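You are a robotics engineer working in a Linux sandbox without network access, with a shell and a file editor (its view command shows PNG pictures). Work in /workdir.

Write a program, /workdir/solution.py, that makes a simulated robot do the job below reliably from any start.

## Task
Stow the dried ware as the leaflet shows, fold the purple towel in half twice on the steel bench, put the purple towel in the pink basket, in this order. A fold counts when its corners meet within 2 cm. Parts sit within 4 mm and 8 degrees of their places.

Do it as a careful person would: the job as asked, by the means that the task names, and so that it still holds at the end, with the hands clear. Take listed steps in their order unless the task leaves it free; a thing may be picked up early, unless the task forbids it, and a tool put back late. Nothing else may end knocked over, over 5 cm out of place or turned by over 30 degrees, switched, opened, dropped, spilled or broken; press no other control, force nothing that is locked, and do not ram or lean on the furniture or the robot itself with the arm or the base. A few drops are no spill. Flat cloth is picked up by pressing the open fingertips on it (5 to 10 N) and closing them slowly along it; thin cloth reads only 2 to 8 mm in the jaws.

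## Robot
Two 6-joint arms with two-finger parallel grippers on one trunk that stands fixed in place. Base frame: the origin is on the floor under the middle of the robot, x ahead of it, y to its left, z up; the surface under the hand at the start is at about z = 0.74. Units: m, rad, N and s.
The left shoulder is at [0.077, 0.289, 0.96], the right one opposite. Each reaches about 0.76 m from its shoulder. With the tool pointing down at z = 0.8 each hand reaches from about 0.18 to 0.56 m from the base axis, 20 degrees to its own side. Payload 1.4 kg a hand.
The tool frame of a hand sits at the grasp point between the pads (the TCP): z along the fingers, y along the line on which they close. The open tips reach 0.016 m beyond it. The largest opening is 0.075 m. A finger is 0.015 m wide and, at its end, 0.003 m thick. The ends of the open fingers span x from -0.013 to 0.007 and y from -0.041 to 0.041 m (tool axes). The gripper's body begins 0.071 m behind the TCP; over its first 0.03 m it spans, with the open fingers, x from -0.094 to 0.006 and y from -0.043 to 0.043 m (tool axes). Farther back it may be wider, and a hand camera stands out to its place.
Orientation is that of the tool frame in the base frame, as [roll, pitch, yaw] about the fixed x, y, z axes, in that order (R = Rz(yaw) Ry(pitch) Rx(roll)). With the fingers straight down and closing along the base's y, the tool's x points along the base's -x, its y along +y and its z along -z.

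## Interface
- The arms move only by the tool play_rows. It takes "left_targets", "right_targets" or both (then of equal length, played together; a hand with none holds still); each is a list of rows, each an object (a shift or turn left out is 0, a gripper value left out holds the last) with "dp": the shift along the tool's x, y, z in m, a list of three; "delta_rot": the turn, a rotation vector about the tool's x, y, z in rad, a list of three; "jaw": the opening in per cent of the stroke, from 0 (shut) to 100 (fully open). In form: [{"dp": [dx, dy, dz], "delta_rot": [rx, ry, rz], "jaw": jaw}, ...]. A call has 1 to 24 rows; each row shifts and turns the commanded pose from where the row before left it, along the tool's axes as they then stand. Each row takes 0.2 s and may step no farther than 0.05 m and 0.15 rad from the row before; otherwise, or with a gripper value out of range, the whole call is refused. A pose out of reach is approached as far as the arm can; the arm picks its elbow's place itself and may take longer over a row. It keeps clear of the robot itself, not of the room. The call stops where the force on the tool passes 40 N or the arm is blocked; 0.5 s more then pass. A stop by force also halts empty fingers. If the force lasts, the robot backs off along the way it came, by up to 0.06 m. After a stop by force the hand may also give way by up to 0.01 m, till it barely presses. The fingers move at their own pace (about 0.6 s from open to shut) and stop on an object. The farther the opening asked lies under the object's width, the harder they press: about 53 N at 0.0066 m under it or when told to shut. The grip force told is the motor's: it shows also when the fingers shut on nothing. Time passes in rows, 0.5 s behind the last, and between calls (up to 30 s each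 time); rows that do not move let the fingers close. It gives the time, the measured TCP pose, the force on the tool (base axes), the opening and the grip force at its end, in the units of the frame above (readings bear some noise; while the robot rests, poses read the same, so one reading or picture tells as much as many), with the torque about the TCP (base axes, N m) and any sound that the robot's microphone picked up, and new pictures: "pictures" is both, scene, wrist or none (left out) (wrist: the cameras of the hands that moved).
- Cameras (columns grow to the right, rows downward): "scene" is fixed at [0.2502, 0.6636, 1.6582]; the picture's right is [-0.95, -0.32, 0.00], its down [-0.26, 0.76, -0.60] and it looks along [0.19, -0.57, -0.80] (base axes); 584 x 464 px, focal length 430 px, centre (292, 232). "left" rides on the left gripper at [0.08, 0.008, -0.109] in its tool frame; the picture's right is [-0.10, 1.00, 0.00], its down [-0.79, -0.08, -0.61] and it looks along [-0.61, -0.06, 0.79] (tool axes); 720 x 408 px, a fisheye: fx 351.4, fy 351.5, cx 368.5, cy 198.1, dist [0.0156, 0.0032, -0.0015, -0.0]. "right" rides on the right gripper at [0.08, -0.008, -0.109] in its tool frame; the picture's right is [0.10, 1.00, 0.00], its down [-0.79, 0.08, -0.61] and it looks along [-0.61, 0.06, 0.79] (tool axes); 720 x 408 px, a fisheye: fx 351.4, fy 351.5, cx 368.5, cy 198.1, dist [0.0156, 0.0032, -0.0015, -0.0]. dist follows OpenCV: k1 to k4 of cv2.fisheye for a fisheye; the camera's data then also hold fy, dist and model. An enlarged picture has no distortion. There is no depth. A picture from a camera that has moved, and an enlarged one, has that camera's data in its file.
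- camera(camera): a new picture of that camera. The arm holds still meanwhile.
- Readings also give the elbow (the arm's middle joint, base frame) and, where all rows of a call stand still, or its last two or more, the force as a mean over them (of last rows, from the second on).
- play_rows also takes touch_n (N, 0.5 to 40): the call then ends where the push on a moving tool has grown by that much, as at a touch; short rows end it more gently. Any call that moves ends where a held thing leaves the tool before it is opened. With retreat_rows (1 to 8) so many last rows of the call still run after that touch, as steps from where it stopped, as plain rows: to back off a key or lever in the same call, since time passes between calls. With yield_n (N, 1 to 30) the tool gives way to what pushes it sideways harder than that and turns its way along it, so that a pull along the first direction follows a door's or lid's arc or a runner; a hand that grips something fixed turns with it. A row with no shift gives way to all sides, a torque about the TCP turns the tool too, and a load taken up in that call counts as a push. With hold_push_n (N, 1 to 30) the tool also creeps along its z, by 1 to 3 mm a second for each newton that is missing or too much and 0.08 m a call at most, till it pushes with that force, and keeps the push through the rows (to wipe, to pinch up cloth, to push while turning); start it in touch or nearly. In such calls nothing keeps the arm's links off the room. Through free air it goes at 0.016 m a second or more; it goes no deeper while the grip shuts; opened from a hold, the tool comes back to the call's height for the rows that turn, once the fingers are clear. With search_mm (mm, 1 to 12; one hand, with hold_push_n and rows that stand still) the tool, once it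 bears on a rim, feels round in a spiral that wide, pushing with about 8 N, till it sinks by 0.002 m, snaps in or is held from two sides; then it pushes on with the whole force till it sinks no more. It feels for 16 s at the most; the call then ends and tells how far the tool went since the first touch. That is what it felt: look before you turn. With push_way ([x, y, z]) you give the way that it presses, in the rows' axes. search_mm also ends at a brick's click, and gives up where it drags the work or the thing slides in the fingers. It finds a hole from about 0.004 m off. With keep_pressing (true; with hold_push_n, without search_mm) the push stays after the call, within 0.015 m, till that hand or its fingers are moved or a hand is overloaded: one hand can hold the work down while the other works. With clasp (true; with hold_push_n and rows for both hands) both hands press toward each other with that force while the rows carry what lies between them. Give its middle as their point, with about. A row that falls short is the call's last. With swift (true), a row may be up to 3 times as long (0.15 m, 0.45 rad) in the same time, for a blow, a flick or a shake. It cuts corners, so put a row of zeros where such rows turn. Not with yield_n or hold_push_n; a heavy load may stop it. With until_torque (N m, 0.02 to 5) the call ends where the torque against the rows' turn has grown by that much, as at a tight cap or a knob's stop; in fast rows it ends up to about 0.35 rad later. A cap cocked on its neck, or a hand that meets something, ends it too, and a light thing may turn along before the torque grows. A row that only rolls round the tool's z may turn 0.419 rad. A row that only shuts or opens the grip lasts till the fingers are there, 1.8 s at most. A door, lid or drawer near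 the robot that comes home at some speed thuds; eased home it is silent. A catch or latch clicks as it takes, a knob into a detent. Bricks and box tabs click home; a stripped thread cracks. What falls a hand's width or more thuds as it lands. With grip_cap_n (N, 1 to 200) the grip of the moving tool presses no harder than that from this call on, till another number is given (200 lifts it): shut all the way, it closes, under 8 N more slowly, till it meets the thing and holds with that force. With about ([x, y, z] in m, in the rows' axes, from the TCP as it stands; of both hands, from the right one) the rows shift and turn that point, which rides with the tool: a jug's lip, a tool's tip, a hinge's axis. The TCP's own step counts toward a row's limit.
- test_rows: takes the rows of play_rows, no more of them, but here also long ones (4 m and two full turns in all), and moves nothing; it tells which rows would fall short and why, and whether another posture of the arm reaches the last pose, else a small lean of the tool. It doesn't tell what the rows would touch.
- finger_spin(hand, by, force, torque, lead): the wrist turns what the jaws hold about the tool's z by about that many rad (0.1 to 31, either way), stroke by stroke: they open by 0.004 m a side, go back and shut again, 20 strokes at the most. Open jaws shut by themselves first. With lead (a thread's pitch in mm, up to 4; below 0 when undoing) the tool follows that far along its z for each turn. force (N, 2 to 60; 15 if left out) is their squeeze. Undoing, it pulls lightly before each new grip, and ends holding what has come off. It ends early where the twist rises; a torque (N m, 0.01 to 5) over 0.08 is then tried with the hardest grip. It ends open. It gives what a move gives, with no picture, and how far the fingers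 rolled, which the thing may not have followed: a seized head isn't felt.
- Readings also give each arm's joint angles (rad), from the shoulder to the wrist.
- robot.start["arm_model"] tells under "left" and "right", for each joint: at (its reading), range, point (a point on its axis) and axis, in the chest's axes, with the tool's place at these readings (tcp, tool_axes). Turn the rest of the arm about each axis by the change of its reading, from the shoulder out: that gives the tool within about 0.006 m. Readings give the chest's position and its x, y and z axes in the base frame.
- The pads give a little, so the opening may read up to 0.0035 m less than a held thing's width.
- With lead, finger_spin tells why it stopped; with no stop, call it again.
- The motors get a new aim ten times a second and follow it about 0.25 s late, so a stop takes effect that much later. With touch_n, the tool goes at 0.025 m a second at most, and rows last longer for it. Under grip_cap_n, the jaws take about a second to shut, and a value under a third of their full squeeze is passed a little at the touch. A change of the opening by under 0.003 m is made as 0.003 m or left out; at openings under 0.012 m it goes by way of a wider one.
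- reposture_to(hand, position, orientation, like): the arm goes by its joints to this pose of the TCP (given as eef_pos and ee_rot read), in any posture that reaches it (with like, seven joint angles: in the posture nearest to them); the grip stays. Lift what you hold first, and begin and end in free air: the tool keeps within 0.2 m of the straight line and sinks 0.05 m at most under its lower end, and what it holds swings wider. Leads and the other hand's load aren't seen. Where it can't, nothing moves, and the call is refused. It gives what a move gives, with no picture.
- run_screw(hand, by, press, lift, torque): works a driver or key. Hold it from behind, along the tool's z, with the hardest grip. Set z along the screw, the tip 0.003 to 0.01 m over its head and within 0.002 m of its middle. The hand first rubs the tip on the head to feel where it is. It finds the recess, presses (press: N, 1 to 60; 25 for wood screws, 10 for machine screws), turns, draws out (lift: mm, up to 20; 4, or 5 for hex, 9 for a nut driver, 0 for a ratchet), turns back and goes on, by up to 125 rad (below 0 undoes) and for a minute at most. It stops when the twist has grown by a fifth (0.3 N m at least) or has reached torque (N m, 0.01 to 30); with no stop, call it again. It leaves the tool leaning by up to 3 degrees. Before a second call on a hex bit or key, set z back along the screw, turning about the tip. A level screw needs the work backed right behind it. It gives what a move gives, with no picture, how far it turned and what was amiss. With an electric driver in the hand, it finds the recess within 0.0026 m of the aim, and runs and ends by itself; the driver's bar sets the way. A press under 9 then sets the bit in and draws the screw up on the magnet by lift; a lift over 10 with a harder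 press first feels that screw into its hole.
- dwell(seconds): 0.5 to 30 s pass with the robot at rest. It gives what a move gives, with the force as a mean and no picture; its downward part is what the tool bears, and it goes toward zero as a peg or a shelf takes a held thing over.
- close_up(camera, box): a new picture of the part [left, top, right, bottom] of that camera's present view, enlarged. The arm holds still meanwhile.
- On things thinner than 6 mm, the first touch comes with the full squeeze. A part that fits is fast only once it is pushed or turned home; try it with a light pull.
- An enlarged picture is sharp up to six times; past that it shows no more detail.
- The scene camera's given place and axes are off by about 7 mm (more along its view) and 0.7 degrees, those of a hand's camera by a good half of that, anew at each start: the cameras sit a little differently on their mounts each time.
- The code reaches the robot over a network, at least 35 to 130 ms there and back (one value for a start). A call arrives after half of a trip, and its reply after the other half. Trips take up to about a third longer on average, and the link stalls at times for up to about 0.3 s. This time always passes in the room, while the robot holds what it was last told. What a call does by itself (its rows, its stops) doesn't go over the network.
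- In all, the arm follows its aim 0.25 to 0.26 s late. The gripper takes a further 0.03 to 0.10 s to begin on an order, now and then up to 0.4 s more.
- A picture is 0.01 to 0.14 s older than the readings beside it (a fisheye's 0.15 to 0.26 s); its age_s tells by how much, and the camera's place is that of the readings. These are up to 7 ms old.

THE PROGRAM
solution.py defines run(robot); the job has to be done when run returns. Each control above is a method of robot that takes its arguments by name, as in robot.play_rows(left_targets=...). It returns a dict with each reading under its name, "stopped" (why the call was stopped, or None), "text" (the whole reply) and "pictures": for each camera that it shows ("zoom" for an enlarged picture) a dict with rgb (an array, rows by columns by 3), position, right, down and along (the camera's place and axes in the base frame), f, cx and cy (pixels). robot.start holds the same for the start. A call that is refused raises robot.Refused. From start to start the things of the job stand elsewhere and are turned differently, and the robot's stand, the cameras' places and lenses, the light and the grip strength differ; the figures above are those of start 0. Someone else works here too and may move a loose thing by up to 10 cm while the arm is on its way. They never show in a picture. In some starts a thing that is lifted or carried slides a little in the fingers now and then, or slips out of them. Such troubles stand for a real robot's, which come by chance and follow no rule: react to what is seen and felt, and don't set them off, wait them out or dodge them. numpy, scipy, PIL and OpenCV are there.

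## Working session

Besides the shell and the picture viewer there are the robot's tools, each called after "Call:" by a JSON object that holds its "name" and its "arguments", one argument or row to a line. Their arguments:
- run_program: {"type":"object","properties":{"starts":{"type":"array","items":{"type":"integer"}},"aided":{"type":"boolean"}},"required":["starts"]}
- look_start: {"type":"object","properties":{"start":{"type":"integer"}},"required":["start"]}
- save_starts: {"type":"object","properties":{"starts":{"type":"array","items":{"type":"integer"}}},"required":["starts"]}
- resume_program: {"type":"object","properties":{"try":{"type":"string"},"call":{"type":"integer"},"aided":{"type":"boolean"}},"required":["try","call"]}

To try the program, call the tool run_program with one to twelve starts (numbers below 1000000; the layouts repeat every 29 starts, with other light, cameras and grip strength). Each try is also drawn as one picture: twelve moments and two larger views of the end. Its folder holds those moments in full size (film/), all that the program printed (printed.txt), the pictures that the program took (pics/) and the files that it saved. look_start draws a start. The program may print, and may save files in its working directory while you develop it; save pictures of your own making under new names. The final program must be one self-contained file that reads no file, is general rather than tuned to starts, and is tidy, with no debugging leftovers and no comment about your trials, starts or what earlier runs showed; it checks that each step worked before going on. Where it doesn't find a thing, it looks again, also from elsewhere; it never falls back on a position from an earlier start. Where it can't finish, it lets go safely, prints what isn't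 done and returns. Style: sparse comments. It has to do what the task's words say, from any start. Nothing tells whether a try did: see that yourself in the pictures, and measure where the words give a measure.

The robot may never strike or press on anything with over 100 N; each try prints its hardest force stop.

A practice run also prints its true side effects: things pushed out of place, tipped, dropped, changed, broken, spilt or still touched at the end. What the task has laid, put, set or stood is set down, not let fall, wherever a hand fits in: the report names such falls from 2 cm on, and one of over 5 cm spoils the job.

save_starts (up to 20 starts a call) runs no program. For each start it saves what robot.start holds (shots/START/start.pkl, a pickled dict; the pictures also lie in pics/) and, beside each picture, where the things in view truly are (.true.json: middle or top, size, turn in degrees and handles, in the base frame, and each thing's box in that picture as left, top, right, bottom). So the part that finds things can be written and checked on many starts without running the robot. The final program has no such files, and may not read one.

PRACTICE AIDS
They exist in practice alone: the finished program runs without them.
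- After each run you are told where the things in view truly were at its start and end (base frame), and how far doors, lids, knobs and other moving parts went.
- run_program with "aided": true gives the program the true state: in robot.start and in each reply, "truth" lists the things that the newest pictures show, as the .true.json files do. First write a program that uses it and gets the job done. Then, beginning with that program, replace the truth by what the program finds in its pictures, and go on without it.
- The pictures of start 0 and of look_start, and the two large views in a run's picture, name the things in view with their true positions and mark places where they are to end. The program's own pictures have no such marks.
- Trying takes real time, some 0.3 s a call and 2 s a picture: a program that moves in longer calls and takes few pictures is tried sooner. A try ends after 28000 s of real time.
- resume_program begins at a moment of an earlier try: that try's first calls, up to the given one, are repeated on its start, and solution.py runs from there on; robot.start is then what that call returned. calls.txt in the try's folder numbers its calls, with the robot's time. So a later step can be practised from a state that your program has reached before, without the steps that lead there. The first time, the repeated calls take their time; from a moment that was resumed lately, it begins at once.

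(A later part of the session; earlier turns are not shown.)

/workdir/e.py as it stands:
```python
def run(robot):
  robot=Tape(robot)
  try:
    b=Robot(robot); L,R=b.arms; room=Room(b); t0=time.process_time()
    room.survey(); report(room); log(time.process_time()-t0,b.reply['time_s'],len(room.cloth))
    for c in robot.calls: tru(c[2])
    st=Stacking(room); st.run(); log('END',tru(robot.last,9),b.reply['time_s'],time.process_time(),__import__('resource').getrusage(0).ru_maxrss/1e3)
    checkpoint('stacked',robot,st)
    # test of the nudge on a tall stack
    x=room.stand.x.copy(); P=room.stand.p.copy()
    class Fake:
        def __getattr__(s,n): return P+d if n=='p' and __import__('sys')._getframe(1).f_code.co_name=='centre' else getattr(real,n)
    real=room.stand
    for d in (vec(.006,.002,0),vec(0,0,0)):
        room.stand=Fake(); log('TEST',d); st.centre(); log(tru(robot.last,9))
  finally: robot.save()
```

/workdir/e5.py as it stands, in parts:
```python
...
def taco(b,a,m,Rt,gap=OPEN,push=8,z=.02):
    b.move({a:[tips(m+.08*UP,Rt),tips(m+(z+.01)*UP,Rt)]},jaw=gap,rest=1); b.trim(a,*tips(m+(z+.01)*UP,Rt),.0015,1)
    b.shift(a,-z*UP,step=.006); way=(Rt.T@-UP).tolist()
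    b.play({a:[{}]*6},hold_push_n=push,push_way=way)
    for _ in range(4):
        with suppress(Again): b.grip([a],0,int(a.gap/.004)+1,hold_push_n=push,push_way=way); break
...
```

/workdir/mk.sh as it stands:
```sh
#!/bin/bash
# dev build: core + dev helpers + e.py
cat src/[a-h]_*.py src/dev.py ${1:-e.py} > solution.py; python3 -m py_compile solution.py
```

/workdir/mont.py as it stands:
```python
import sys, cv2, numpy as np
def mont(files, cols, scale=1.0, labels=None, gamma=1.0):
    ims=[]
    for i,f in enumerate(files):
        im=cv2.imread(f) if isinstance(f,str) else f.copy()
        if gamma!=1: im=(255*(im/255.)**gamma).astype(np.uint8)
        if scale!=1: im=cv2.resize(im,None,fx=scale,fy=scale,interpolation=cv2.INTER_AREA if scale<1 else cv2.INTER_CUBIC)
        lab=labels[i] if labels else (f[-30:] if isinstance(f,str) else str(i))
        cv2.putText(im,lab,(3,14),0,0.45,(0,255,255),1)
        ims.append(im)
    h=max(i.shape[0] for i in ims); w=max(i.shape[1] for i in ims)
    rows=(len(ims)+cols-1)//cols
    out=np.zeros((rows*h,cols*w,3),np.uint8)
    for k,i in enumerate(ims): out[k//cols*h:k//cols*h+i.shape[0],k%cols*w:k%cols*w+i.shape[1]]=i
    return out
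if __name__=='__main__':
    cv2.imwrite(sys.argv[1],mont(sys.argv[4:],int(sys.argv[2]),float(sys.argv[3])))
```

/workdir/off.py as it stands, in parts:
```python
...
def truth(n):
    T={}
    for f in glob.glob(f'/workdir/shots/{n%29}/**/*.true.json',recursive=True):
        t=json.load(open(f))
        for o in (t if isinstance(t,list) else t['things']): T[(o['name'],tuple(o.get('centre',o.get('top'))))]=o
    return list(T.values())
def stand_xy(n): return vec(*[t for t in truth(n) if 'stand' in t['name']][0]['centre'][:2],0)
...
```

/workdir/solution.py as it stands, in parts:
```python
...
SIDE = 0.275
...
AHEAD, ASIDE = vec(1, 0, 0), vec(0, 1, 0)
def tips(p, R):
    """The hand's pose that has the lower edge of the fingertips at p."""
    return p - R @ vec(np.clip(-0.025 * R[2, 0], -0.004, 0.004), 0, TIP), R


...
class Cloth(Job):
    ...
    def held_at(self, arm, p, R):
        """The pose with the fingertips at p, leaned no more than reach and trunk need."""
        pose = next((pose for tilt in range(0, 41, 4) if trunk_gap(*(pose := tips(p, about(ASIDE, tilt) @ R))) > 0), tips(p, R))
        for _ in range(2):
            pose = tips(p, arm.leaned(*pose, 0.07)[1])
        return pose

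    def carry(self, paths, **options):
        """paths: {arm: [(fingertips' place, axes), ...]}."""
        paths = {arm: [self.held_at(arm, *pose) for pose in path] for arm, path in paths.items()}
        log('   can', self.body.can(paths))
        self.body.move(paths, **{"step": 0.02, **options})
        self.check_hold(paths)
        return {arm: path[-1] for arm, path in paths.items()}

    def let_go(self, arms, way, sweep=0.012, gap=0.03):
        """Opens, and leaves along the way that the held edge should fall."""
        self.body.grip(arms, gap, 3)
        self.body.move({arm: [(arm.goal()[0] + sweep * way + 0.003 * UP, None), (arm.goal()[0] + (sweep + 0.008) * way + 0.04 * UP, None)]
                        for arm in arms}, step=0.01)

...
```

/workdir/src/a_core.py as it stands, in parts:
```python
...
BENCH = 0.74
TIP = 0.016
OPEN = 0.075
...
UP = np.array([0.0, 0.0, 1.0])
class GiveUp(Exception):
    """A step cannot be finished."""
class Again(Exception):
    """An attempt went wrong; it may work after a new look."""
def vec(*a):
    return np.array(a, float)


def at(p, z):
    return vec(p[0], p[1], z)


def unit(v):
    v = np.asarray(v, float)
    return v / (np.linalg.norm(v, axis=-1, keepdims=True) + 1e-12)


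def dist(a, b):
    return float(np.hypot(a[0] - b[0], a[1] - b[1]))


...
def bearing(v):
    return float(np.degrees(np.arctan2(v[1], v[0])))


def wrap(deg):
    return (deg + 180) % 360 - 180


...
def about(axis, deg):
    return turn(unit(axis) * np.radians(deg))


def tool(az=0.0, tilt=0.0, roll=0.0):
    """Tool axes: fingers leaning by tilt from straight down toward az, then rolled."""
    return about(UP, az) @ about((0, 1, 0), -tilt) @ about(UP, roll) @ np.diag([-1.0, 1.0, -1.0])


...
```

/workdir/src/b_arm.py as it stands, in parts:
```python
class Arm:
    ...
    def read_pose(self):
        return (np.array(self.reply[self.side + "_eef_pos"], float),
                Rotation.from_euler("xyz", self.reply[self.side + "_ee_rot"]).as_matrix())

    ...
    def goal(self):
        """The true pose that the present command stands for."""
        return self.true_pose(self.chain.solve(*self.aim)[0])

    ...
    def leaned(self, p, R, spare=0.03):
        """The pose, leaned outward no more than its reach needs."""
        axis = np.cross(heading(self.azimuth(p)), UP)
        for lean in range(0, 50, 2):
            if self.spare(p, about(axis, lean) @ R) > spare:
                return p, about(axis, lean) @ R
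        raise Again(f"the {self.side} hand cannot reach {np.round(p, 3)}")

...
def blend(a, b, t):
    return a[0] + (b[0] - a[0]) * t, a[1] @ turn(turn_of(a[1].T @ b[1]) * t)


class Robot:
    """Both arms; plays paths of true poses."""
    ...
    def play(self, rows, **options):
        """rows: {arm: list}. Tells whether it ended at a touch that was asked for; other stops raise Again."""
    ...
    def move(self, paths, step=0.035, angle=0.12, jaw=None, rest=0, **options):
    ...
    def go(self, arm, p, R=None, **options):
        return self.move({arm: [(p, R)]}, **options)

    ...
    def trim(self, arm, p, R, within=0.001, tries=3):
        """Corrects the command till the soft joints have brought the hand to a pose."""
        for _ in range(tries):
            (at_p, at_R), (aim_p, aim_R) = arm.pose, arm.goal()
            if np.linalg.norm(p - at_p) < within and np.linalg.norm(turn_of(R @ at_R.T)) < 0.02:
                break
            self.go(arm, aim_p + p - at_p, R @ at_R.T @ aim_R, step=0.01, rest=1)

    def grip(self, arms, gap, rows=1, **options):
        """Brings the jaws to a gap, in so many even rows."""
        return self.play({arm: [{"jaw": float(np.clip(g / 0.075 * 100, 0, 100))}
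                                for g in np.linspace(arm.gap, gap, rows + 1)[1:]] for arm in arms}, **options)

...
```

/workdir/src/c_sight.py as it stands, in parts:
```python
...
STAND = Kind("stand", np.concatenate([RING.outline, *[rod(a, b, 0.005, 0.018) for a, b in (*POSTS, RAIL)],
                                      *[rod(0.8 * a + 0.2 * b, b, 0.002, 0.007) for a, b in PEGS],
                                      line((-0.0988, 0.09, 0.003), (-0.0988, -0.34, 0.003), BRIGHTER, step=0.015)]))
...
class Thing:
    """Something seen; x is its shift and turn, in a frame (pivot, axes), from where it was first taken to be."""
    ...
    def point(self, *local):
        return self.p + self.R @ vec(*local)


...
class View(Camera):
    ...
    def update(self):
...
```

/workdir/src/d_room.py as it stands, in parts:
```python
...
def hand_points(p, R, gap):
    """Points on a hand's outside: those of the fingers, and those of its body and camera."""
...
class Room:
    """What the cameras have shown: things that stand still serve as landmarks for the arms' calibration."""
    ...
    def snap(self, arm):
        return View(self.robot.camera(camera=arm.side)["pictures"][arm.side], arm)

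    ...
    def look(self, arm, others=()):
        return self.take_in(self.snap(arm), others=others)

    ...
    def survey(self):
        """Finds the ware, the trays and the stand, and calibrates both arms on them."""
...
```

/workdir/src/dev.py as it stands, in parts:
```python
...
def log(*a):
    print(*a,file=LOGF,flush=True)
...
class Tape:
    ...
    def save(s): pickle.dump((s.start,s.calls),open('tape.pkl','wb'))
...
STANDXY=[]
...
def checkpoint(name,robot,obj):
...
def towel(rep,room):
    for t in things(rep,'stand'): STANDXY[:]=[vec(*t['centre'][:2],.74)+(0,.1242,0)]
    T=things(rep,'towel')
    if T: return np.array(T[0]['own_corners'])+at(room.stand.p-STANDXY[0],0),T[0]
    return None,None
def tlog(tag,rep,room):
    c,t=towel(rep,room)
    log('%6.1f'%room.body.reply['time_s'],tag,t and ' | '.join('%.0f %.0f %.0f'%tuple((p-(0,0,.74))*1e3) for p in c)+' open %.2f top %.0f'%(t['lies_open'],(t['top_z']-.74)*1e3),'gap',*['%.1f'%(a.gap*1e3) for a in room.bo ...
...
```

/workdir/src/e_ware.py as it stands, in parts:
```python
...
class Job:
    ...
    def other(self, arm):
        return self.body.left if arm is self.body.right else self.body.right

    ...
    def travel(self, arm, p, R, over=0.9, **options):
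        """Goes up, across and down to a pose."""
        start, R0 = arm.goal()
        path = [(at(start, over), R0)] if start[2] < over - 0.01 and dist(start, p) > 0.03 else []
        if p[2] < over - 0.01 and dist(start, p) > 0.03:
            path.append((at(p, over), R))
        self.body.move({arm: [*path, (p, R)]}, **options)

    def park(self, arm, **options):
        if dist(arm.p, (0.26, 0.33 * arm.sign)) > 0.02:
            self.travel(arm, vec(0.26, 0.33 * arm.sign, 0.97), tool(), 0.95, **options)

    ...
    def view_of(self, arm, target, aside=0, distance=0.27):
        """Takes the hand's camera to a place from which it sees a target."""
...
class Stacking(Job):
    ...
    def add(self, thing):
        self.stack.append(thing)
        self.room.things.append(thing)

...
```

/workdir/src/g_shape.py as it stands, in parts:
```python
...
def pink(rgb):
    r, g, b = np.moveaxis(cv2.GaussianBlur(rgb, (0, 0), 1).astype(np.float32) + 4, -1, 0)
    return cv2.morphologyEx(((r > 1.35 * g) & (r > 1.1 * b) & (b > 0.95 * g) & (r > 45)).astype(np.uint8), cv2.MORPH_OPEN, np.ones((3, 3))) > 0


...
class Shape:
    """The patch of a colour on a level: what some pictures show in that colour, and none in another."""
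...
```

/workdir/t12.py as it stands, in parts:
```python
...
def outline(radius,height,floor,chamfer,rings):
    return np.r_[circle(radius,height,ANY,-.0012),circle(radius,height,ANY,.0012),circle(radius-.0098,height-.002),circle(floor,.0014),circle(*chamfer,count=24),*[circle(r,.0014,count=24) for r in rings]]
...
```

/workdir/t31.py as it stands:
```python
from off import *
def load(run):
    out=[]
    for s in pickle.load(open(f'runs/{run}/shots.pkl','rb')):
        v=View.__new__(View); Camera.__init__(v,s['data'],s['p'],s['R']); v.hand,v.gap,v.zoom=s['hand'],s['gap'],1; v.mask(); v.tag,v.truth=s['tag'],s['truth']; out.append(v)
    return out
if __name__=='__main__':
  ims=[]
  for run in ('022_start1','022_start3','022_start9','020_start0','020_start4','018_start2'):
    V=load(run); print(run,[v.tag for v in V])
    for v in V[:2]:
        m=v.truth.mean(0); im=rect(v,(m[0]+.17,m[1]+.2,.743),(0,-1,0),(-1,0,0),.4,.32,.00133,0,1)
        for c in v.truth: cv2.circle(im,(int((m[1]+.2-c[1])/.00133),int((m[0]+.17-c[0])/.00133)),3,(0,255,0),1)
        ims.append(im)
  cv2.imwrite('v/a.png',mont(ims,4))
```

View /workdir/v/a.png

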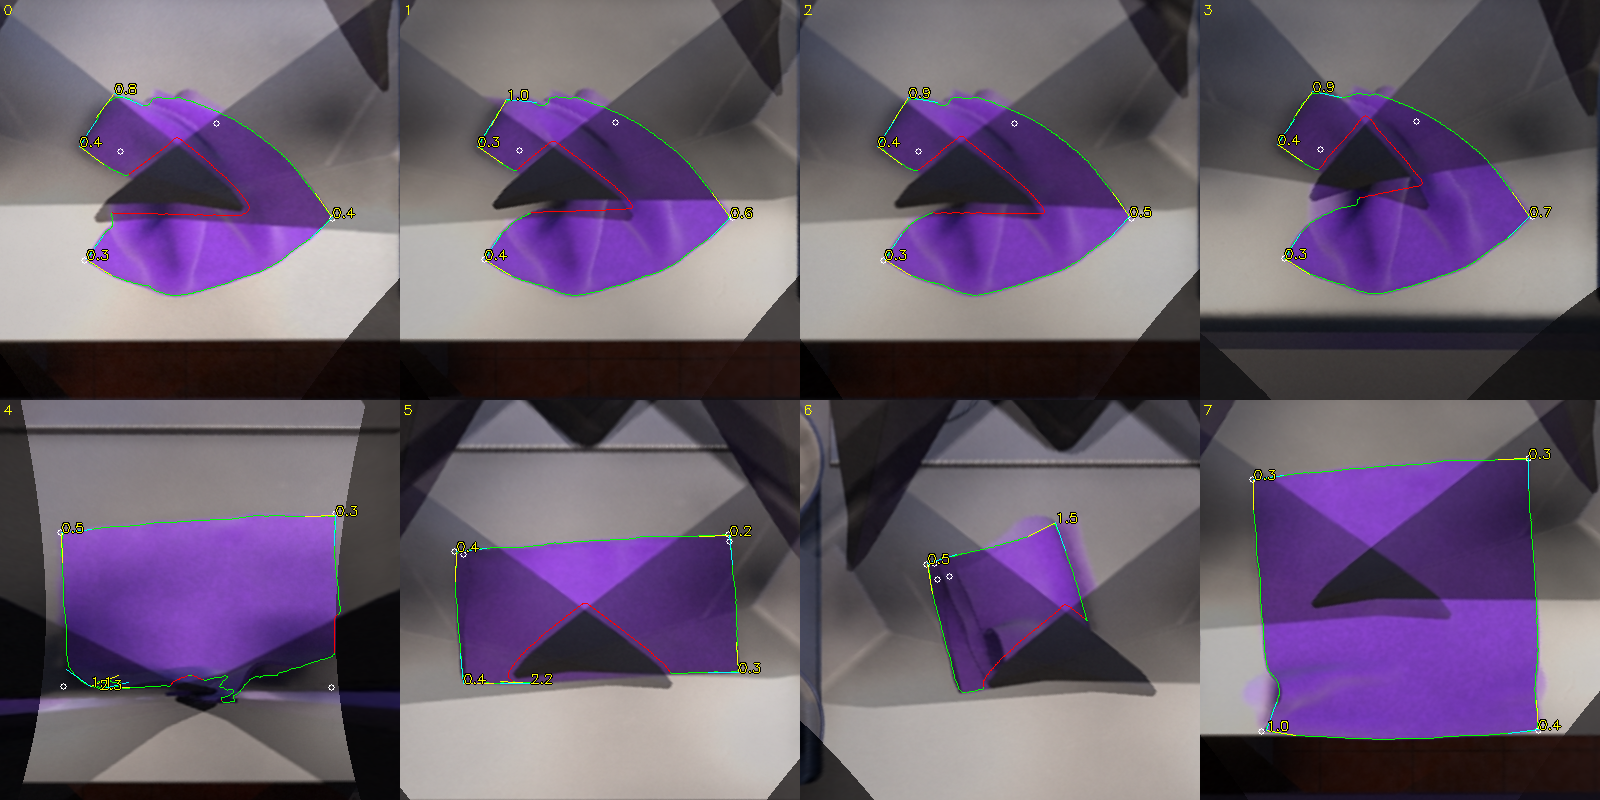

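```bash
cd /workdir; cat > t34.py <<'E'
from off import *
ims=[]; seen=set()
for d in sorted(glob.glob('runs/0[012]*')):
    s=d.split('_')[1]
    if s in seen: continue
    best=max(((pink(cv2.imread(f)[...,::-1]).sum(),f) for f in sorted(glob.glob(d+'/pics/*left.png'))[:6]),default=(0,0))
    if best[0]<3000: continue
    seen.add(s); ims.append(best[1])
ims+=sorted(((f) for f in glob.glob('shots/*/pics/*left.png')),key=lambda f:-pink(cv2.imread(f)[...,::-1]).sum())[:15]
out=[]
for f in ims[:24]:
    im=cv2.imread(f); m=pink(im[...,::-1]); c=im[m][:,::-1].astype(float)+4; print(f[:22],np.median(c,0),np.percentile(c[:,0]/c[:,1],[5,50]).round(2),np.percentile(c[:,2]/c[:,1],[5,50]).round(2),np.percentile(c[:,0]/c[:,2],[5,50]).round(2))
    cv2.drawContours(im,cv2.findContours(m.astype(np.uint8),cv2.RETR_LIST,cv2.CHAIN_APPROX_NONE)[0],-1,(0,255,0),2); out.append(im)
cv2.imwrite('v/a.png',mont(out,4,.5))
E
python3 t34.py
```

```text
runs/003_start4/pics/0 [205. 126. 144.] [1.51 1.63] [1.08 1.13] [1.35 1.43]
runs/005_start1/pics/0 [233.  137.  154.5] [1.52 1.7 ] [1.08 1.12] [1.35 1.52]
runs/005_start2/pics/0 [137.  83. 102.] [1.54 1.64] [1.18 1.22] [1.23 1.35]
runs/009_start0/pics/0 [169.  98. 110.] [1.43 1.71] [1.06 1.14] [1.31 1.51]
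runs/009_start21/pics/ [205. 116. 129.] [1.38 1.7 ] [1.04 1.1 ] [1.3  1.52]
runs/009_start3/pics/0 [212. 123. 138.] [1.45 1.7 ] [1.06 1.12] [1.33 1.51]
runs/010_start7/pics/0 [177. 104. 121.] [1.57 1.71] [1.11 1.17] [1.3  1.46]
runs/014_start6/pics/0 [197. 114. 131.] [1.56 1.72] [1.1  1.14] [1.39 1.5 ]
runs/014_start9/pics/0 [172. 100. 112.] [1.57 1.73] [1.07 1.13] [1.32 1.53]
runs/016_start33/pics/ [185. 114. 134.] [1.53 1.63] [1.13 1.17] [1.32 1.38]
shots/20/pics/000_left [201. 107. 114.] [1.44 1.89] [1.   1.07] [1.41 1.75]
shots/14/pics/000_left [163.  97. 109.] [1.54 1.7 ] [1.07 1.13] [1.36 1.51]
shots/4/pics/000_left. [205. 126. 144.] [1.51 1.63] [1.08 1.13] [1.35 1.43]
shots/12/pics/000_left [196. 120. 148.] [1.41 1.61] [1.14 1.22] [1.19 1.32]
shots/0/pics/000_left. [162.  93. 105.] [1.52 1.74] [1.07 1.13] [1.31 1.54]
shots/5/pics/000_left. [186. 114. 128.] [1.42 1.66] [1.07 1.13] [1.31 1.46]
shots/15/pics/000_left [188. 109. 124.] [1.45 1.75] [1.08 1.14] [1.29 1.52]
shots/13/pics/000_left [166. 100. 118.] [1.5  1.68] [1.13 1.19] [1.27 1.41]
shots/9/pics/000_left. [224. 135. 153.] [1.39 1.64] [1.06 1.13] [1.28 1.45]
shots/6/pics/000_left. [209. 125. 141.] [1.55 1.67] [1.11 1.13] [1.36 1.48]
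shots/17/pics/000_left [168.  96. 108.] [1.54 1.76] [1.08 1.13] [1.34 1.55]
shots/2/pics/000_left. [147.  90. 107.] [1.48 1.63] [1.15 1.21] [1.21 1.36]
shots/11/pics/000_left [177. 106. 121.] [1.39 1.69] [1.09 1.15] [1.27 1.46]
shots/26/pics/000_left [202. 121. 139.] [1.39 1.68] [1.09 1.16] [1.25 1.44]
```

View /workdir/v/a.png

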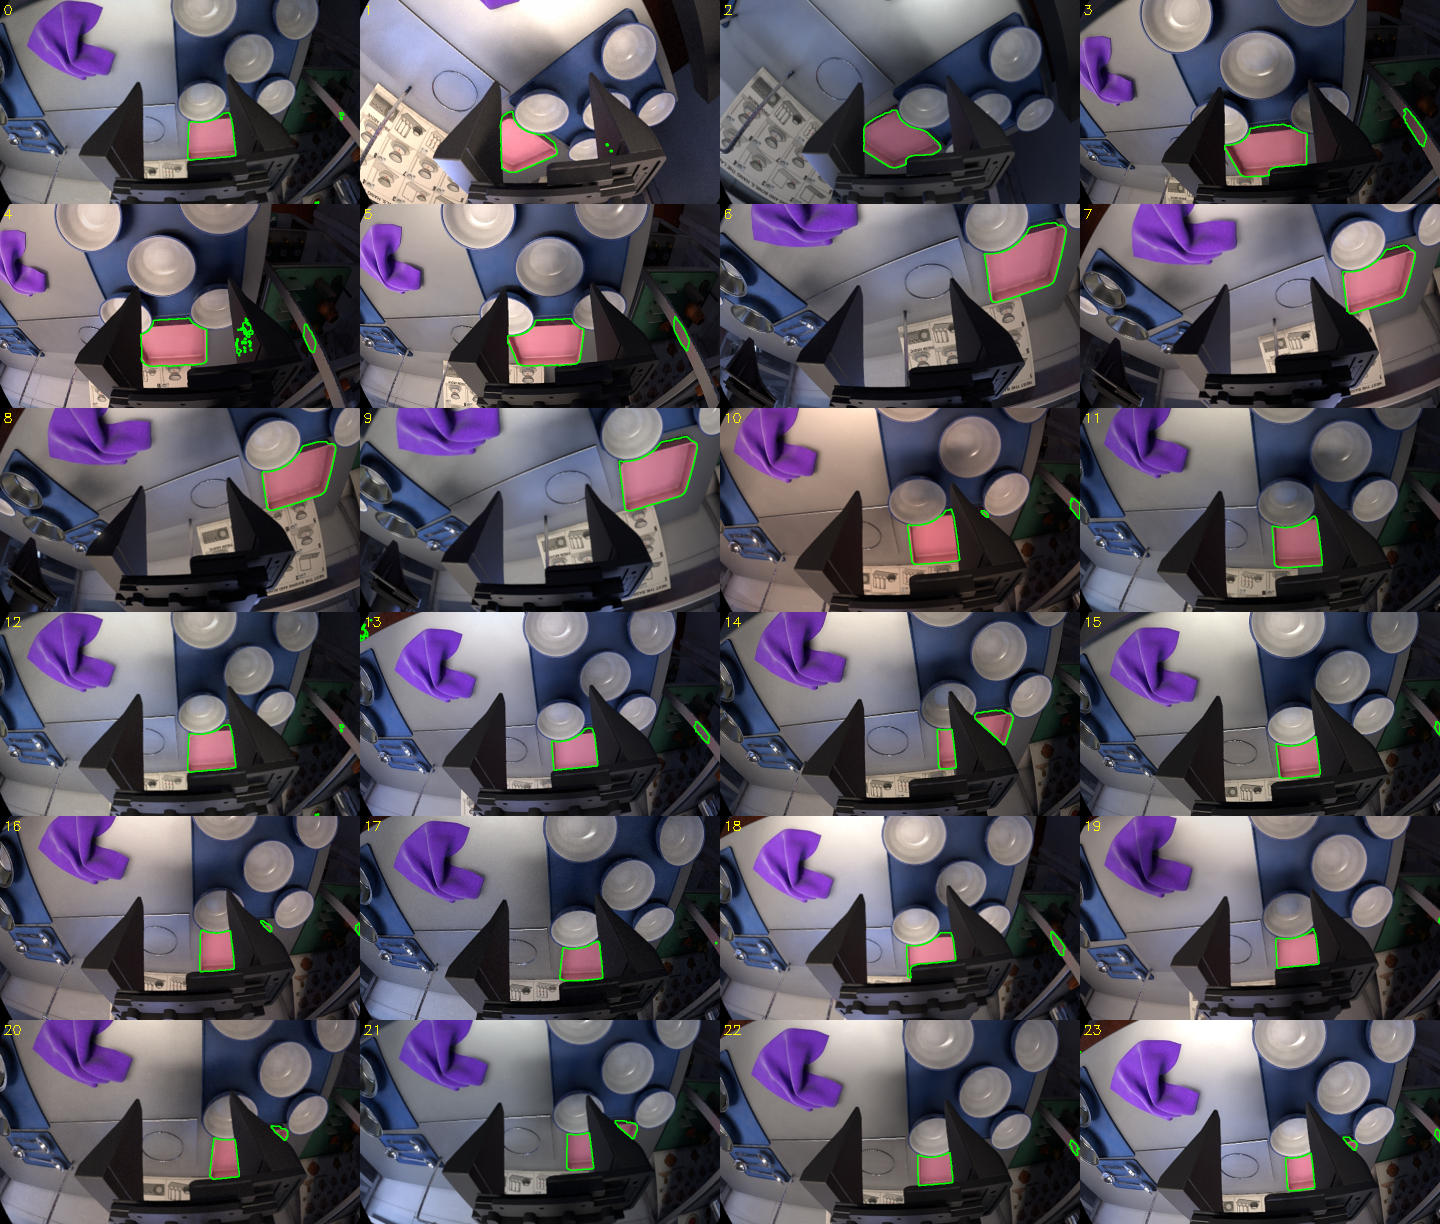

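```bash
cd /workdir; cat > src/g_towel.py <<'E'


CORNER_GAP, EDGE_GAP = 0.035, 0.05
HANG, BASKET_RIM, BASKET_FLOOR = 0.295, BENCH + 0.032, BENCH + 0.004


def tips(p, R):
    """The hand's pose that has the lower edge of the fingertips at p."""
    return p - R @ vec(np.clip(-0.025 * R[2, 0], -0.004, 0.004), 0, TIP), R


def trunk_gap(p, R):
    return hand_points(p, R, 0.03)[1][:, 0].min() - 0.185


def awkward(arm, p, R):
    """How ill a place of the fingertips suits an arm: above 3 it cannot be taken."""
    pose = tips(p, R)
    spare = arm.spare(*pose)
    return max(0, 0.3 - spare) + 9 * (spare < 0.08) - 150 * min(0, trunk_gap(*pose))


class Pinch:
    """A pinch across the hem, by a corner; the hem runs along, the side edge inward."""

    def __init__(self, arm, corner, inward, along, swing, lean):
        along = unit(along + np.cross(inward, UP) * np.sign(np.cross(inward, UP) @ along))
        inward = unit(inward - along * (inward @ along))
        self.arm, self.swing, self.lean = arm, swing, lean
        self.p, self.R = at(corner, BENCH + 0.002) + 0.0125 * inward + 0.014 * along, tool(bearing(along) + swing, lean)
        # Where on the cloth the inner finger takes hold.
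        inner = self.p - corner + about(UP, swing) @ inward * CORNER_GAP / 2
        self.depth, self.margin = inner @ inward, inner @ along
        self.cost = awkward(arm, self.p, self.R) + (swing / 35) ** 2 + abs(lean - 12) / 50


class Hem:
    """Two neighbouring corners; the left hand is for the first."""

    def __init__(self, shape, first, second):
        self.shape, self.corners = shape, (first, second)
        self.middle, chord = (first.p + second.p) / 2, first.p - second.p
        self.yaw = wrap(bearing(chord) - 90)
        length = (second.index - first.index) % len(shape.outline) * Shape.CELL
        self.doubt = (first.doubt + second.doubt + abs(length - SIDE) / 0.03 + abs(self.yaw) / 150
                      + 9 * (not 0.15 < np.linalg.norm(chord) < SIDE + 0.012))

    def pinches(self, arms, middle=None, spin=0.0, leans=(12, 2, 22)):
        """The best pinch for each hand, as the hem lies or after a slide."""
        R, middle = about(UP, spin), self.middle if middle is None else middle
        return [min((Pinch(arm, middle + R @ (c.p - self.middle), *(R @ e for e in (c.back, c.forth)[::arm.sign]), swing, lean)
                     for swing in range(-30, 31, 10) for lean in leans), key=lambda pinch: pinch.cost)
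                for arm, c in zip(arms, self.corners)]


class Cloth(Job):
    """Looking at cloth, and pinching, carrying and sliding it."""

    def __init__(self, room):
        super().__init__(room)
        middle = room.stand.point(0, -0.124, 0)
        self.far, self.lane = middle[0] - 0.125, float(np.clip(-0.09, middle[1] - 0.075, middle[1] + 0.075))
        self.last_seen = at(np.median(room.cloth, axis=0) if len(room.cloth) else (self.far - 0.15, self.lane), BENCH)

    def overlook(self, place):
        """Both hands look at a place, from its two sides."""
        paths = {}
        for arm in self.body.arms:
            p = vec(np.clip(place[0] + 0.04, 0.3, self.far - 0.03), np.clip(place[1], -0.3, 0.15) + 0.2 * arm.sign, 0.96)
            paths[arm] = [arm.leaned(at(arm.p, max(arm.p[2], 0.9)), arm.R), arm.leaned(p, tool(-45 * arm.sign), 0.1)]
        self.body.move({arm: path[:1] for arm, path in paths.items()})
        self.body.move({arm: path[1:] for arm, path in paths.items()}, jaw=0, rest=3)
        return [self.room.look(arm) for arm in self.body.arms]

    def see(self):
        """The towel's whole outline."""
        sweep = [vec(x, self.lane + y, BENCH) for y in (0, 0.25, -0.25) for x in (0.3, self.far)]
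        for place in [self.last_seen, *sweep]:
            views = []
            with suppress(Again):
                for _ in range(3):
                    views += self.overlook(place)
                    shape = Shape(views, place)
                    if shape.sure.mean() > 0.97:
                        self.last_seen = shape.middle
                        keep('see', self, views, shape)
                        return shape
                    place = shape.outline[~shape.sure].mean(0)
        raise GiveUp("the towel was not found")

    def corner_near(self, views, p, within):
        corner = min(Shape(views, p).corners(), key=lambda c: dist(c.p, p) + 0.005 * c.doubt, default=None)
        keep('corner', self, views, Shape(views, p))
        if corner is None or dist(corner.p, p) > within:
            raise Again("a corner is not where it should be")
        return corner

    def hover(self, places, gap):
        """places: {arm: (fingertips' place, axes)}. Brings the open hands near them, and looks."""
        poses = {arm: tips(p + 0.03 * UP - 0.04 * R[:, 2], R) for arm, (p, R) in places.items()}
        self.body.move({arm: [arm.leaned(at(p, 0.88), R, 0.1), (p, R)] for arm, (p, R) in poses.items()}, jaw=gap, rest=3)
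        return [self.room.look(arm) for arm in places]

    def press(self, places, thick, push):
        """Sets the open fingertips on the cloth; gives the options that keep them pressed."""
        body, poses = self.body, {arm: tips(p + (0.012 + thick) * UP, R) for arm, (p, R) in places.items()}
        body.move({arm: [pose] for arm, pose in poses.items()}, step=0.02, rest=1)
        for arm, pose in poses.items():
            body.trim(arm, *pose, 0.0015, 1)
        body.move({arm: [(arm.goal()[0] - (0.012 + 0.7 * thick) * UP, None)] for arm in poses}, step=0.005)
        options = {"hold_push_n": push, "push_way": unit(sum(-R[2] for _, R in places.values())).tolist()}
        body.play({arm: [{}] * 4 for arm in poses}, **options)
        return options

    def pinch(self, places, thick=0.0, push=6, drift=0 * UP):
        """Presses, and closes the fingers slowly along the cloth; the hand follows by drift per metre of gap."""
        options = self.press(places, thick, push)
        for _ in range(4):
            count = int(max(arm.gap for arm in places) / 0.004) + 1
            with suppress(Again):
                self.body.play({arm: [{"jaw": min(100.0, gap / OPEN * 100), "dp": (arm.R.T @ drift * arm.gap / count).tolist()}
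                                      for gap in np.linspace(arm.gap, 0, count + 1)[1:]] for arm in places}, **options)
                break
        tlog('pinched', self.body.reply, self.room)

    def held_at(self, arm, p, R):
        """The pose with the fingertips at p, leaned no more than reach and trunk need."""
        poses = (tips(p, about(ASIDE, tilt) @ R) for tilt in range(0, 41, 4))
        pose = next((pose for pose in poses if trunk_gap(*pose) > 0), tips(p, R))
        for _ in range(2):
            pose = tips(p, arm.leaned(*pose, 0.07)[1])
        return pose

    def carry(self, paths, exact=False, **options):
        """paths: {arm: [(fingertips' place, axes), ...]}."""
        paths = {arm: [self.held_at(arm, *pose) for pose in path] for arm, path in paths.items()}
        self.body.move(paths, **{"step": 0.02, "jaw": 0, "rest": 1, **options})
        tlog('  carried', self.body.reply, self.room)
        if min(arm.gap for arm in paths) < 0.0008:
            raise Again("the towel is not in the fingers")
        for arm in paths if exact else ():
            self.body.trim(arm, *paths[arm][-1], 0.002, 1)

    def let_go(self, arms, way, sweep, gap, rise):
        """Opens, and leaves along the way that the held edge should fall."""
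        self.body.move({arm: [(arm.goal()[0] + rise * UP, None)] for arm in arms}, step=0.003, jaw=gap, rest=1)
        self.body.move({arm: [(arm.goal()[0] + sweep * way + 0.004 * UP, None), (arm.goal()[0] + (sweep + 0.005) * way + 0.05 * UP, None)]
                        for arm in arms}, step=0.012)

    def slide(self, start, end, spin):
        """Presses the open fingertips on the towel, and moves and turns it on the bench."""
        start, end = at(start, BENCH + 0.003), at(end, BENCH + 0.003)
        cost, arm, facing, lean = min(
            ((awkward(arm, start, tool(facing, lean)) + awkward(arm, end, tool(facing + spin, lean)) + lean / 100, arm, facing, lean)
             for arm in self.body.arms for facing in range(-135, 136, 15) for lean in (0, 12, 24)), key=lambda way: way[0])
        log('slide', start, end, spin, cost, arm.side, facing, lean)
        if cost > 3:
            raise Again("the towel is out of reach")
        self.park(self.other(arm))
        self.travel(arm, *tips(start + 0.07 * UP, tool(facing, lean)), jaw=OPEN)
        options = self.press({arm: (start, tool(facing, lean))}, 0.0, 5)
        tlog('  pressed', self.body.reply, self.room)
        self.body.go(arm, at(tips(end, tool(facing + spin, lean))[0], arm.goal()[0][2]), tool(facing + spin, lean), step=0.01, angle=0.06, rest=1, **options)
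        self.body.shift(arm, 0.07 * UP, step=0.015)
        self.last_seen = end


class Folding(Cloth):
    """Spreads and folds the towel, and puts it in the basket."""

    def hem_of(self, shape):
        corners = [c for c in shape.corners() if c.doubt < 1.5]
        hem = min((Hem(shape, a, b) for a, b in product(corners, corners) if a is not b), key=lambda h: h.doubt, default=None)
        log('   hems', sorted(round(float(Hem(shape, a, b).doubt), 2) for a, b in product(corners, corners) if a is not b)[:3])
        return hem if hem and hem.doubt < 4 else None

    def arrange(self, hem):
        """Slides the towel to where both hands can take its hem."""
        places = [(vec(x, self.lane + y, BENCH), spin) for x in (0.3, 0.32) for y in (-0.03, 0, 0.03)
                  for spin in np.arange(-30, 31, 10) - hem.yaw]
        middle, spin = min(places, key=lambda o: sum(p.cost for p in hem.pinches(self.body.arms, *o, (12,)))
                           + 2 * dist(o[0], hem.middle) + abs(o[1]) / 200)
        end = middle + about(UP, spin) @ (hem.shape.middle - hem.middle)
        self.slide(hem.shape.middle, end, np.clip(spin, -90, 90))

    def lay_out(self, pinches):
        """Hangs the towel by its hem and lays half of it down; gives the two corners that lie."""
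        hang = {p.arm: (vec(self.far, self.lane + (SIDE / 2 - p.margin - 0.001) * p.arm.sign, BENCH + HANG),
                        tool(-90 * p.arm.sign + np.clip(p.swing, -10, 10), 15)) for p in pinches}
        self.carry({p.arm: [(p.p + 0.01 * UP, p.R), (p.p + 0.03 * UP, p.R)] for p in pinches}, step=0.01)
        self.carry({p.arm: [(p.p + vec(0.03, 0, 0.07), p.R), (at((p.p + top) / 2, 0.93), blend((top, p.R), (top, R), 0.5)[1])]
                    for p, (top, R) in zip(pinches, hang.values())}, step=0.025, rest=0)
        for _ in range(2):
            self.carry({arm: [(top - 0.04 * AHEAD, R), (top, R)] for arm, (top, R) in hang.items()}, step=0.025, rest=5)
            self.carry({arm: [(at(top, BENCH + 0.006) + vec(-0.252 * np.sin(t), 0, 0.25 * np.cos(t)), R)
                              for t in np.radians([8, 22, 36, 50, 64])] for arm, (top, R) in hang.items()}, rest=3)
            views = [self.room.snap(arm) for arm in hang]
            with suppress(Again):
                a, b = (self.corner_near(views, vec(self.far - 0.065, self.lane + SIDE / 2 * arm.sign, BENCH), 0.06) for arm in hang)
                log('   far', a.p, b.p, round(a.doubt, 2), round(b.doubt, 2), dist(a.p, b.p))
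                if abs(dist(a.p, b.p) - SIDE) < 0.01 and max(a.doubt, b.doubt) < 1.3:
                    return a.p, b.p
        raise Again("the towel does not lie flat")

    def first_fold(self, hem):
        arms, pinches = self.body.arms, hem.pinches(self.body.arms)
        log('   pinches', [(p.swing, p.lean, round(float(p.cost), 2)) for p in pinches])
        if max(p.cost for p in pinches) > 0.8:
            return self.arrange(hem)
        views = self.hover({p.arm: (p.p, p.R) for p in pinches}, CORNER_GAP)
        for view, corner in zip(views, hem.corners):
            seen = self.corner_near([view], corner.p, 0.012).p
            log('   hover', ((seen - corner.p) * 1e3).round(1))
            corner.p = (corner.p + seen) / 2
        pinches = hem.pinches(arms)
        self.pinch({p.arm: (p.p, p.R) for p in pinches})
        ends = self.lay_out(pinches)
        side = unit(ends[0] - ends[1])
        way, paths = np.cross(side, UP), {}
        for p, end in zip(pinches, ends):
            end = at(end, BENCH + TUNE.get('z1', 0.014)) - (p.depth - TUNE.get('x1', 0.005)) * way - p.margin * p.arm.sign * side
            paths[p.arm] = [(end - 0.108 * (1 - np.sin(t)) * way + 0.078 * np.cos(t) * UP, p.arm.R) for t in np.radians([0, 25, 50, 70, 90])]
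        self.carry(paths, True)
        self.let_go(arms, way, TUNE.get('s1', 0.025), 0.03, 0.0)
        self.last_seen = (ends[0] + ends[1]) / 2 - SIDE / 4 * way

    def second_fold(self, shape):
        """The right hand folds the left end over the right one."""
        arm, (middle, axes, _) = self.body.right, shape.box()
        across = axes[:, 0] * -np.sign(axes[1, 0])
        way, corners = np.cross(UP, across), shape.corners()
        left, right = (min(corners, key=lambda c: dist(c.p, middle + SIDE / 4 * way + s * SIDE / 2 * across)).p for s in (-1, 1))
        start = at(left, BENCH + 0.003) - 0.022 * way + (EDGE_GAP / 2 - 0.005) * across
        rolled = lambda roll: about(-way, roll) @ tool(bearing(way), 34)
        log('   fold2', left, right, bearing(way), awkward(arm, start, rolled(7)))
        self.park(self.other(arm))
        view, = self.hover({arm: (start, rolled(7))}, EDGE_GAP)
        seen = self.corner_near([view], left, 0.025).p
        log('   hover', ((seen - left) * 1e3).round(1))
        if abs((seen - left) @ across) > 0.008:
            raise Again("the towel was moved")
        self.pinch({arm: (start, rolled(7))}, 0.005, 8, 0.135 * across)
        start, end = at(arm.p + TIP * arm.R[:, 2], BENCH), at(right, BENCH + 0.024) - 0.022 * way - TUNE.get('y2', 0.038) * across
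        arc = [(start + (end - start) * (1 - np.cos(t)) / 2 + 0.095 * np.sin(t) * UP, rolled(7 - 47 * t / np.pi))
               for t in np.radians([15, 35, 60, 90, 120, 145, 165, 180])]
        self.carry({arm: arc[:4]}, step=0.015, rest=3)
        with suppress(Again):
            log('   target', ((self.corner_near([self.room.snap(arm)], right, 0.04).p - right) * 1e3).round(1))
        self.carry({arm: arc[4:]}, True, step=0.013)
        self.let_go([arm], across, 0.035, 0.04, 0.012)
        self.last_seen = middle + SIDE / 4 * across

    def folds_in(self, shape):
        """How often the outline says that the towel is folded in half."""
        _, _, (long, short) = shape.box()
        log('   box', shape.box()[0], round(bearing(shape.box()[1][:, 0])), long, short, 'fill %.3f' % (shape.area / long / short))
        if shape.area < 0.9 * long * short or abs(short - 0.139) > 0.012:
            return 0
        return 1 if abs(long - SIDE) < 0.015 else 2 if long < 0.155 else 0

    def find_basket(self):
        """The basket's middle, and the heading of its sides."""
        arm = self.body.left
        for x, y in product((0.03, -0.15), (0.22, 0.05, 0.35)):
            place, views = self.room.stand.point(x, y, BASKET_RIM - BENCH), []
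            with suppress(Again):
                for aside in (0, 15, -15):
                    views += filter(None, [self.view_of(arm, place, aside, 0.4)])
                    shape = Shape(views, place, pink, BASKET_RIM)
                    place, axes, sides = shape.box()
                    keep('basket', self, views, shape)
                    log('   basket', place, bearing(axes[:, 0]), sides, shape.sure.mean())
                    if shape.sure.mean() > 0.8 and sides[1] > 0.18:
                        return place, (bearing(axes[:, 0]) + 45) % 90 - 45
        raise GiveUp("the basket was not found")

    def stow(self, shape, basket, heading_there):
        """Takes the folded towel by a pleat across its middle, and sets it down in the basket."""
        arm, body, (middle, axes, _) = self.body.left, self.body, shape.box()
        facing, start, end = bearing(axes[:, 0]) % 90 - 180, at(middle, BENCH + 0.008), at(basket, BASKET_FLOOR + 0.01)
        facing += 90 * (facing < -135)
        lean = min(range(24, 46, 2), key=lambda t: awkward(arm, start, tool(facing, t)) + awkward(arm, end, tool(heading_there, t)) + t / 30)
        R, there = tool(facing, lean), tool(heading_there, lean)
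        log('   stow', start, facing, lean, awkward(arm, start, R), awkward(arm, end, there))
        self.park(self.other(arm))
        self.hover({arm: (start, R)}, OPEN)
        self.pinch({arm: (start, R)}, 0.01, 8)
        high, lane = BENCH + 0.095, min(start[0], self.far - 0.08)
        self.carry({arm: [(start + 0.02 * UP, R), (at(start, high), R)]}, step=0.012)
        if TUNE.get('dry'):
            end, there = at(vec(lane, self.lane, 0), BENCH + 0.01), tool(-45, lean)
            self.carry({arm: [(at(end, high), there)]}, angle=0.08)
        else:
            self.carry({arm: [(vec(lane, (start[1] + end[1]) / 2, high), tool((facing + heading_there) / 2, lean)),
                              (vec(end[0] - 0.16, end[1], high), there), (at(end, high), there)]}, angle=0.08, rest=3)
        self.carry({arm: [(end, there)]}, True, step=0.01)
        body.grip([arm], OPEN, 12)
        body.move({arm: [(arm.goal()[0] + 0.03 * UP, None), (arm.goal()[0] + 0.06 * UP - 0.04 * there[:, 2], None)]}, step=0.01)
        self.last_seen = end

    def put_down(self):
        """After a mishap: lowers what is in the fingers, and lets go."""
        arms = [arm for arm in self.body.arms if 0.0008 < arm.gap < 0.015]
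        for arm in self.body.arms:
            arm.aim = arm.read_pose()
        if arms:
            with suppress(Again):
                self.carry({arm: [(vec(max(arm.p[0] - 0.7 * (arm.p[2] - BENCH), 0.26), arm.p[1], BENCH + 0.012), arm.R)] for arm in arms})
        with suppress(Again):
            self.let_go([arm for arm in self.body.arms if arm.p[2] < 0.9] or self.body.arms, -AHEAD, 0.005, 0.04, 0.003)

    def run(self):
        basket = (vec(.68, .3, 0), 0) if TUNE.get('dry') else self.find_basket()
        for _ in range(TUNE.get('tries', 14)):
            shape = self.see()
            folds = self.folds_in(shape)
            try:
                if folds == 2:
                    return self.stow(shape, *basket)
                if folds == 1:
                    self.second_fold(shape)
                elif hem := self.hem_of(shape):
                    self.first_fold(hem)
                else:
                    break
            except Again as why:
                log('   AGAIN', why)
                self.put_down()
        raise GiveUp("the towel could not be folded")
E
cat >> src/dev.py <<'E'
TUNE={}; SHOTS=[]
def keep(tag,job,views,shape):
    c=tlog(tag,job.room.robot.last,job.room) if tag=='see' else towel(job.room.robot.last,job.room)[0]
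    if tag=='see' and c is not None: log('   GAPS',gaps(c))
    SHOTS.append([dict(tag=tag,data=dict(v.data,rgb=cv2.imencode('.png',v.rgb)[1]),p=v.p,R=v.R,hand=v.hand,gap=v.gap,truth=c,around=shape.middle) for v in views])
def gaps(c):
    d=np.linalg.norm((c[:,None]-c)[...,:2],axis=2)
    return ' '.join('%s%s(%.0f %.0f %.0f)'%('ABCD'[i],'ABCD'[j],*((c[j]-c[i])*1e3)) for i in range(4) for j in range(i+1,4) if d[i,j]<.07)
E
cat > e3.py <<'E'
def run(robot):
  robot=Tape(robot); T0=time.time(); TUNE.update(dry=1,tries=6)
  try:
    b=Robot(robot); room=Room(b); room.survey(); job=Folding(room)
    for c in robot.calls: towel(c[2],room)
    room.sxy=STANDXY[0]; checkpoint('room',robot,room)
    job.run(); job.folds_in(job.see())
  except (Again,GiveUp) as e: log('END',e,b.reply['text'][b.reply['text'].find('hand out')-6:][:200])
  finally: log('wall',time.time()-T0,'cpu',time.process_time()); robot.save(); pickle.dump(SHOTS,open('shots.pkl','wb'))
E
./mk.sh e3.py; cat > t35.py <<'E'
from t31 import *
for run,shift in (('022_start1',(0,0)),('022_start9',(0,0)),('022_start6',(0,0)),('020_start0',(0,0)),('020_start4',(0,0)),('018_start2',(0,0))):
    V=load(run)[:2]; sh=Shape(V,V[0].truth.mean(0)); b=Robot(Fake(0))
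    class Rm: body=b; cloth=np.zeros((0,2)); stand=Thing(STAND,stand_xy(int(run.split('start')[1]))+(0,.124,.74))
    job=Folding(Rm); cs=sh.corners(); hem=Hem(sh,cs[-1],cs[0]); t0=time.time()
    print(run,hem.yaw,hem.middle,[(p.swing,p.lean,round(float(p.cost),2),round(p.depth,4),round(p.margin,4)) for p in hem.pinches(b.arms)])
    def sl(s,e,spin):
        m=e-about(UP,spin)@(sh.middle-hem.middle); print('   slide',s,e,spin,[(p.swing,p.lean,round(float(p.cost),2)) for p in hem.pinches(b.arms,m,spin)],time.time()-t0)
    job.slide=sl; job.arrange(hem)
E
python3 t35.py
```

```text
022_start1 9.713865988519274 [ 0.287  -0.1195  0.743 ] [(10, 12, 0.08, np.float64(0.0297), np.float64(0.011)), (-10, 12, 0.08, np.float64(0.0297), np.float64(0.011))]
   slide [ 0.3258 -0.1101  0.743 ] [ 0.3399 -0.1173  0.74  ] -9.713865988519274 [(0, 12, 0.0), (0, 12, 0.0)] 0.44603419303894043
022_start9 9.909784054858449 [ 0.2918 -0.1704  0.743 ] [(0, 12, 0.0, np.float64(0.03), np.float64(0.014)), (-10, 12, 0.3, np.float64(0.0297), np.float64(0.011))]
   slide [ 0.3299 -0.163   0.743 ] [ 0.3389 -0.1193  0.74  ] -9.909784054858449 [(0, 12, 0.0), (0, 12, 0.02)] 0.4270167350769043
022_start6 9.85363231375652 [ 0.2907 -0.0709  0.743 ] [(0, 12, 0.0, np.float64(0.03), np.float64(0.014)), (0, 12, 0.03, np.float64(0.03), np.float64(0.014))]
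   slide [ 0.3293 -0.0635  0.743 ] [ 0.3385 -0.0525  0.74  ] 0.1463676862434795 [(0, 12, 0.0), (0, 12, 0.02)] 0.2735464572906494
020_start0 9.657706214685021 [ 0.2426 -0.167   0.743 ] [(30, 12, 2.7, np.float64(0.0277), np.float64(0.0053)), (-20, 12, 0.33, np.float64(0.0289), np.float64(0.008))]
   slide [ 0.28   -0.1599  0.743 ] [ 0.338  -0.1193  0.74  ] -9.657706214685021 [(0, 12, 0.0), (0, 12, 0.02)] 0.460613489151001
020_start4 10.56536929944798 [ 0.2476 -0.2162  0.743 ] [(30, 12, 1.87, np.float64(0.0277), np.float64(0.0053)), (-20, 2, 0.63, np.float64(0.0289), np.float64(0.008))]
   slide [ 0.2851 -0.2068  0.743 ] [ 0.3383 -0.1404  0.74  ] -20.56536929944798 [(0, 12, 0.0), (0, 12, 0.0)] 0.4453914165496826
018_start2 10.220933242136539 [ 0.2572 -0.1188  0.743 ] [(30, 12, 0.73, np.float64(0.0277), np.float64(0.0053)), (-10, 12, 0.08, np.float64(0.0297), np.float64(0.011))]
   slide [ 0.2982 -0.1094  0.743 ] [ 0.3421 -0.088   0.74  ] -10.220933242136539 [(0, 12, 0.0), (0, 12, 0.0)] 0.4521946907043457
```

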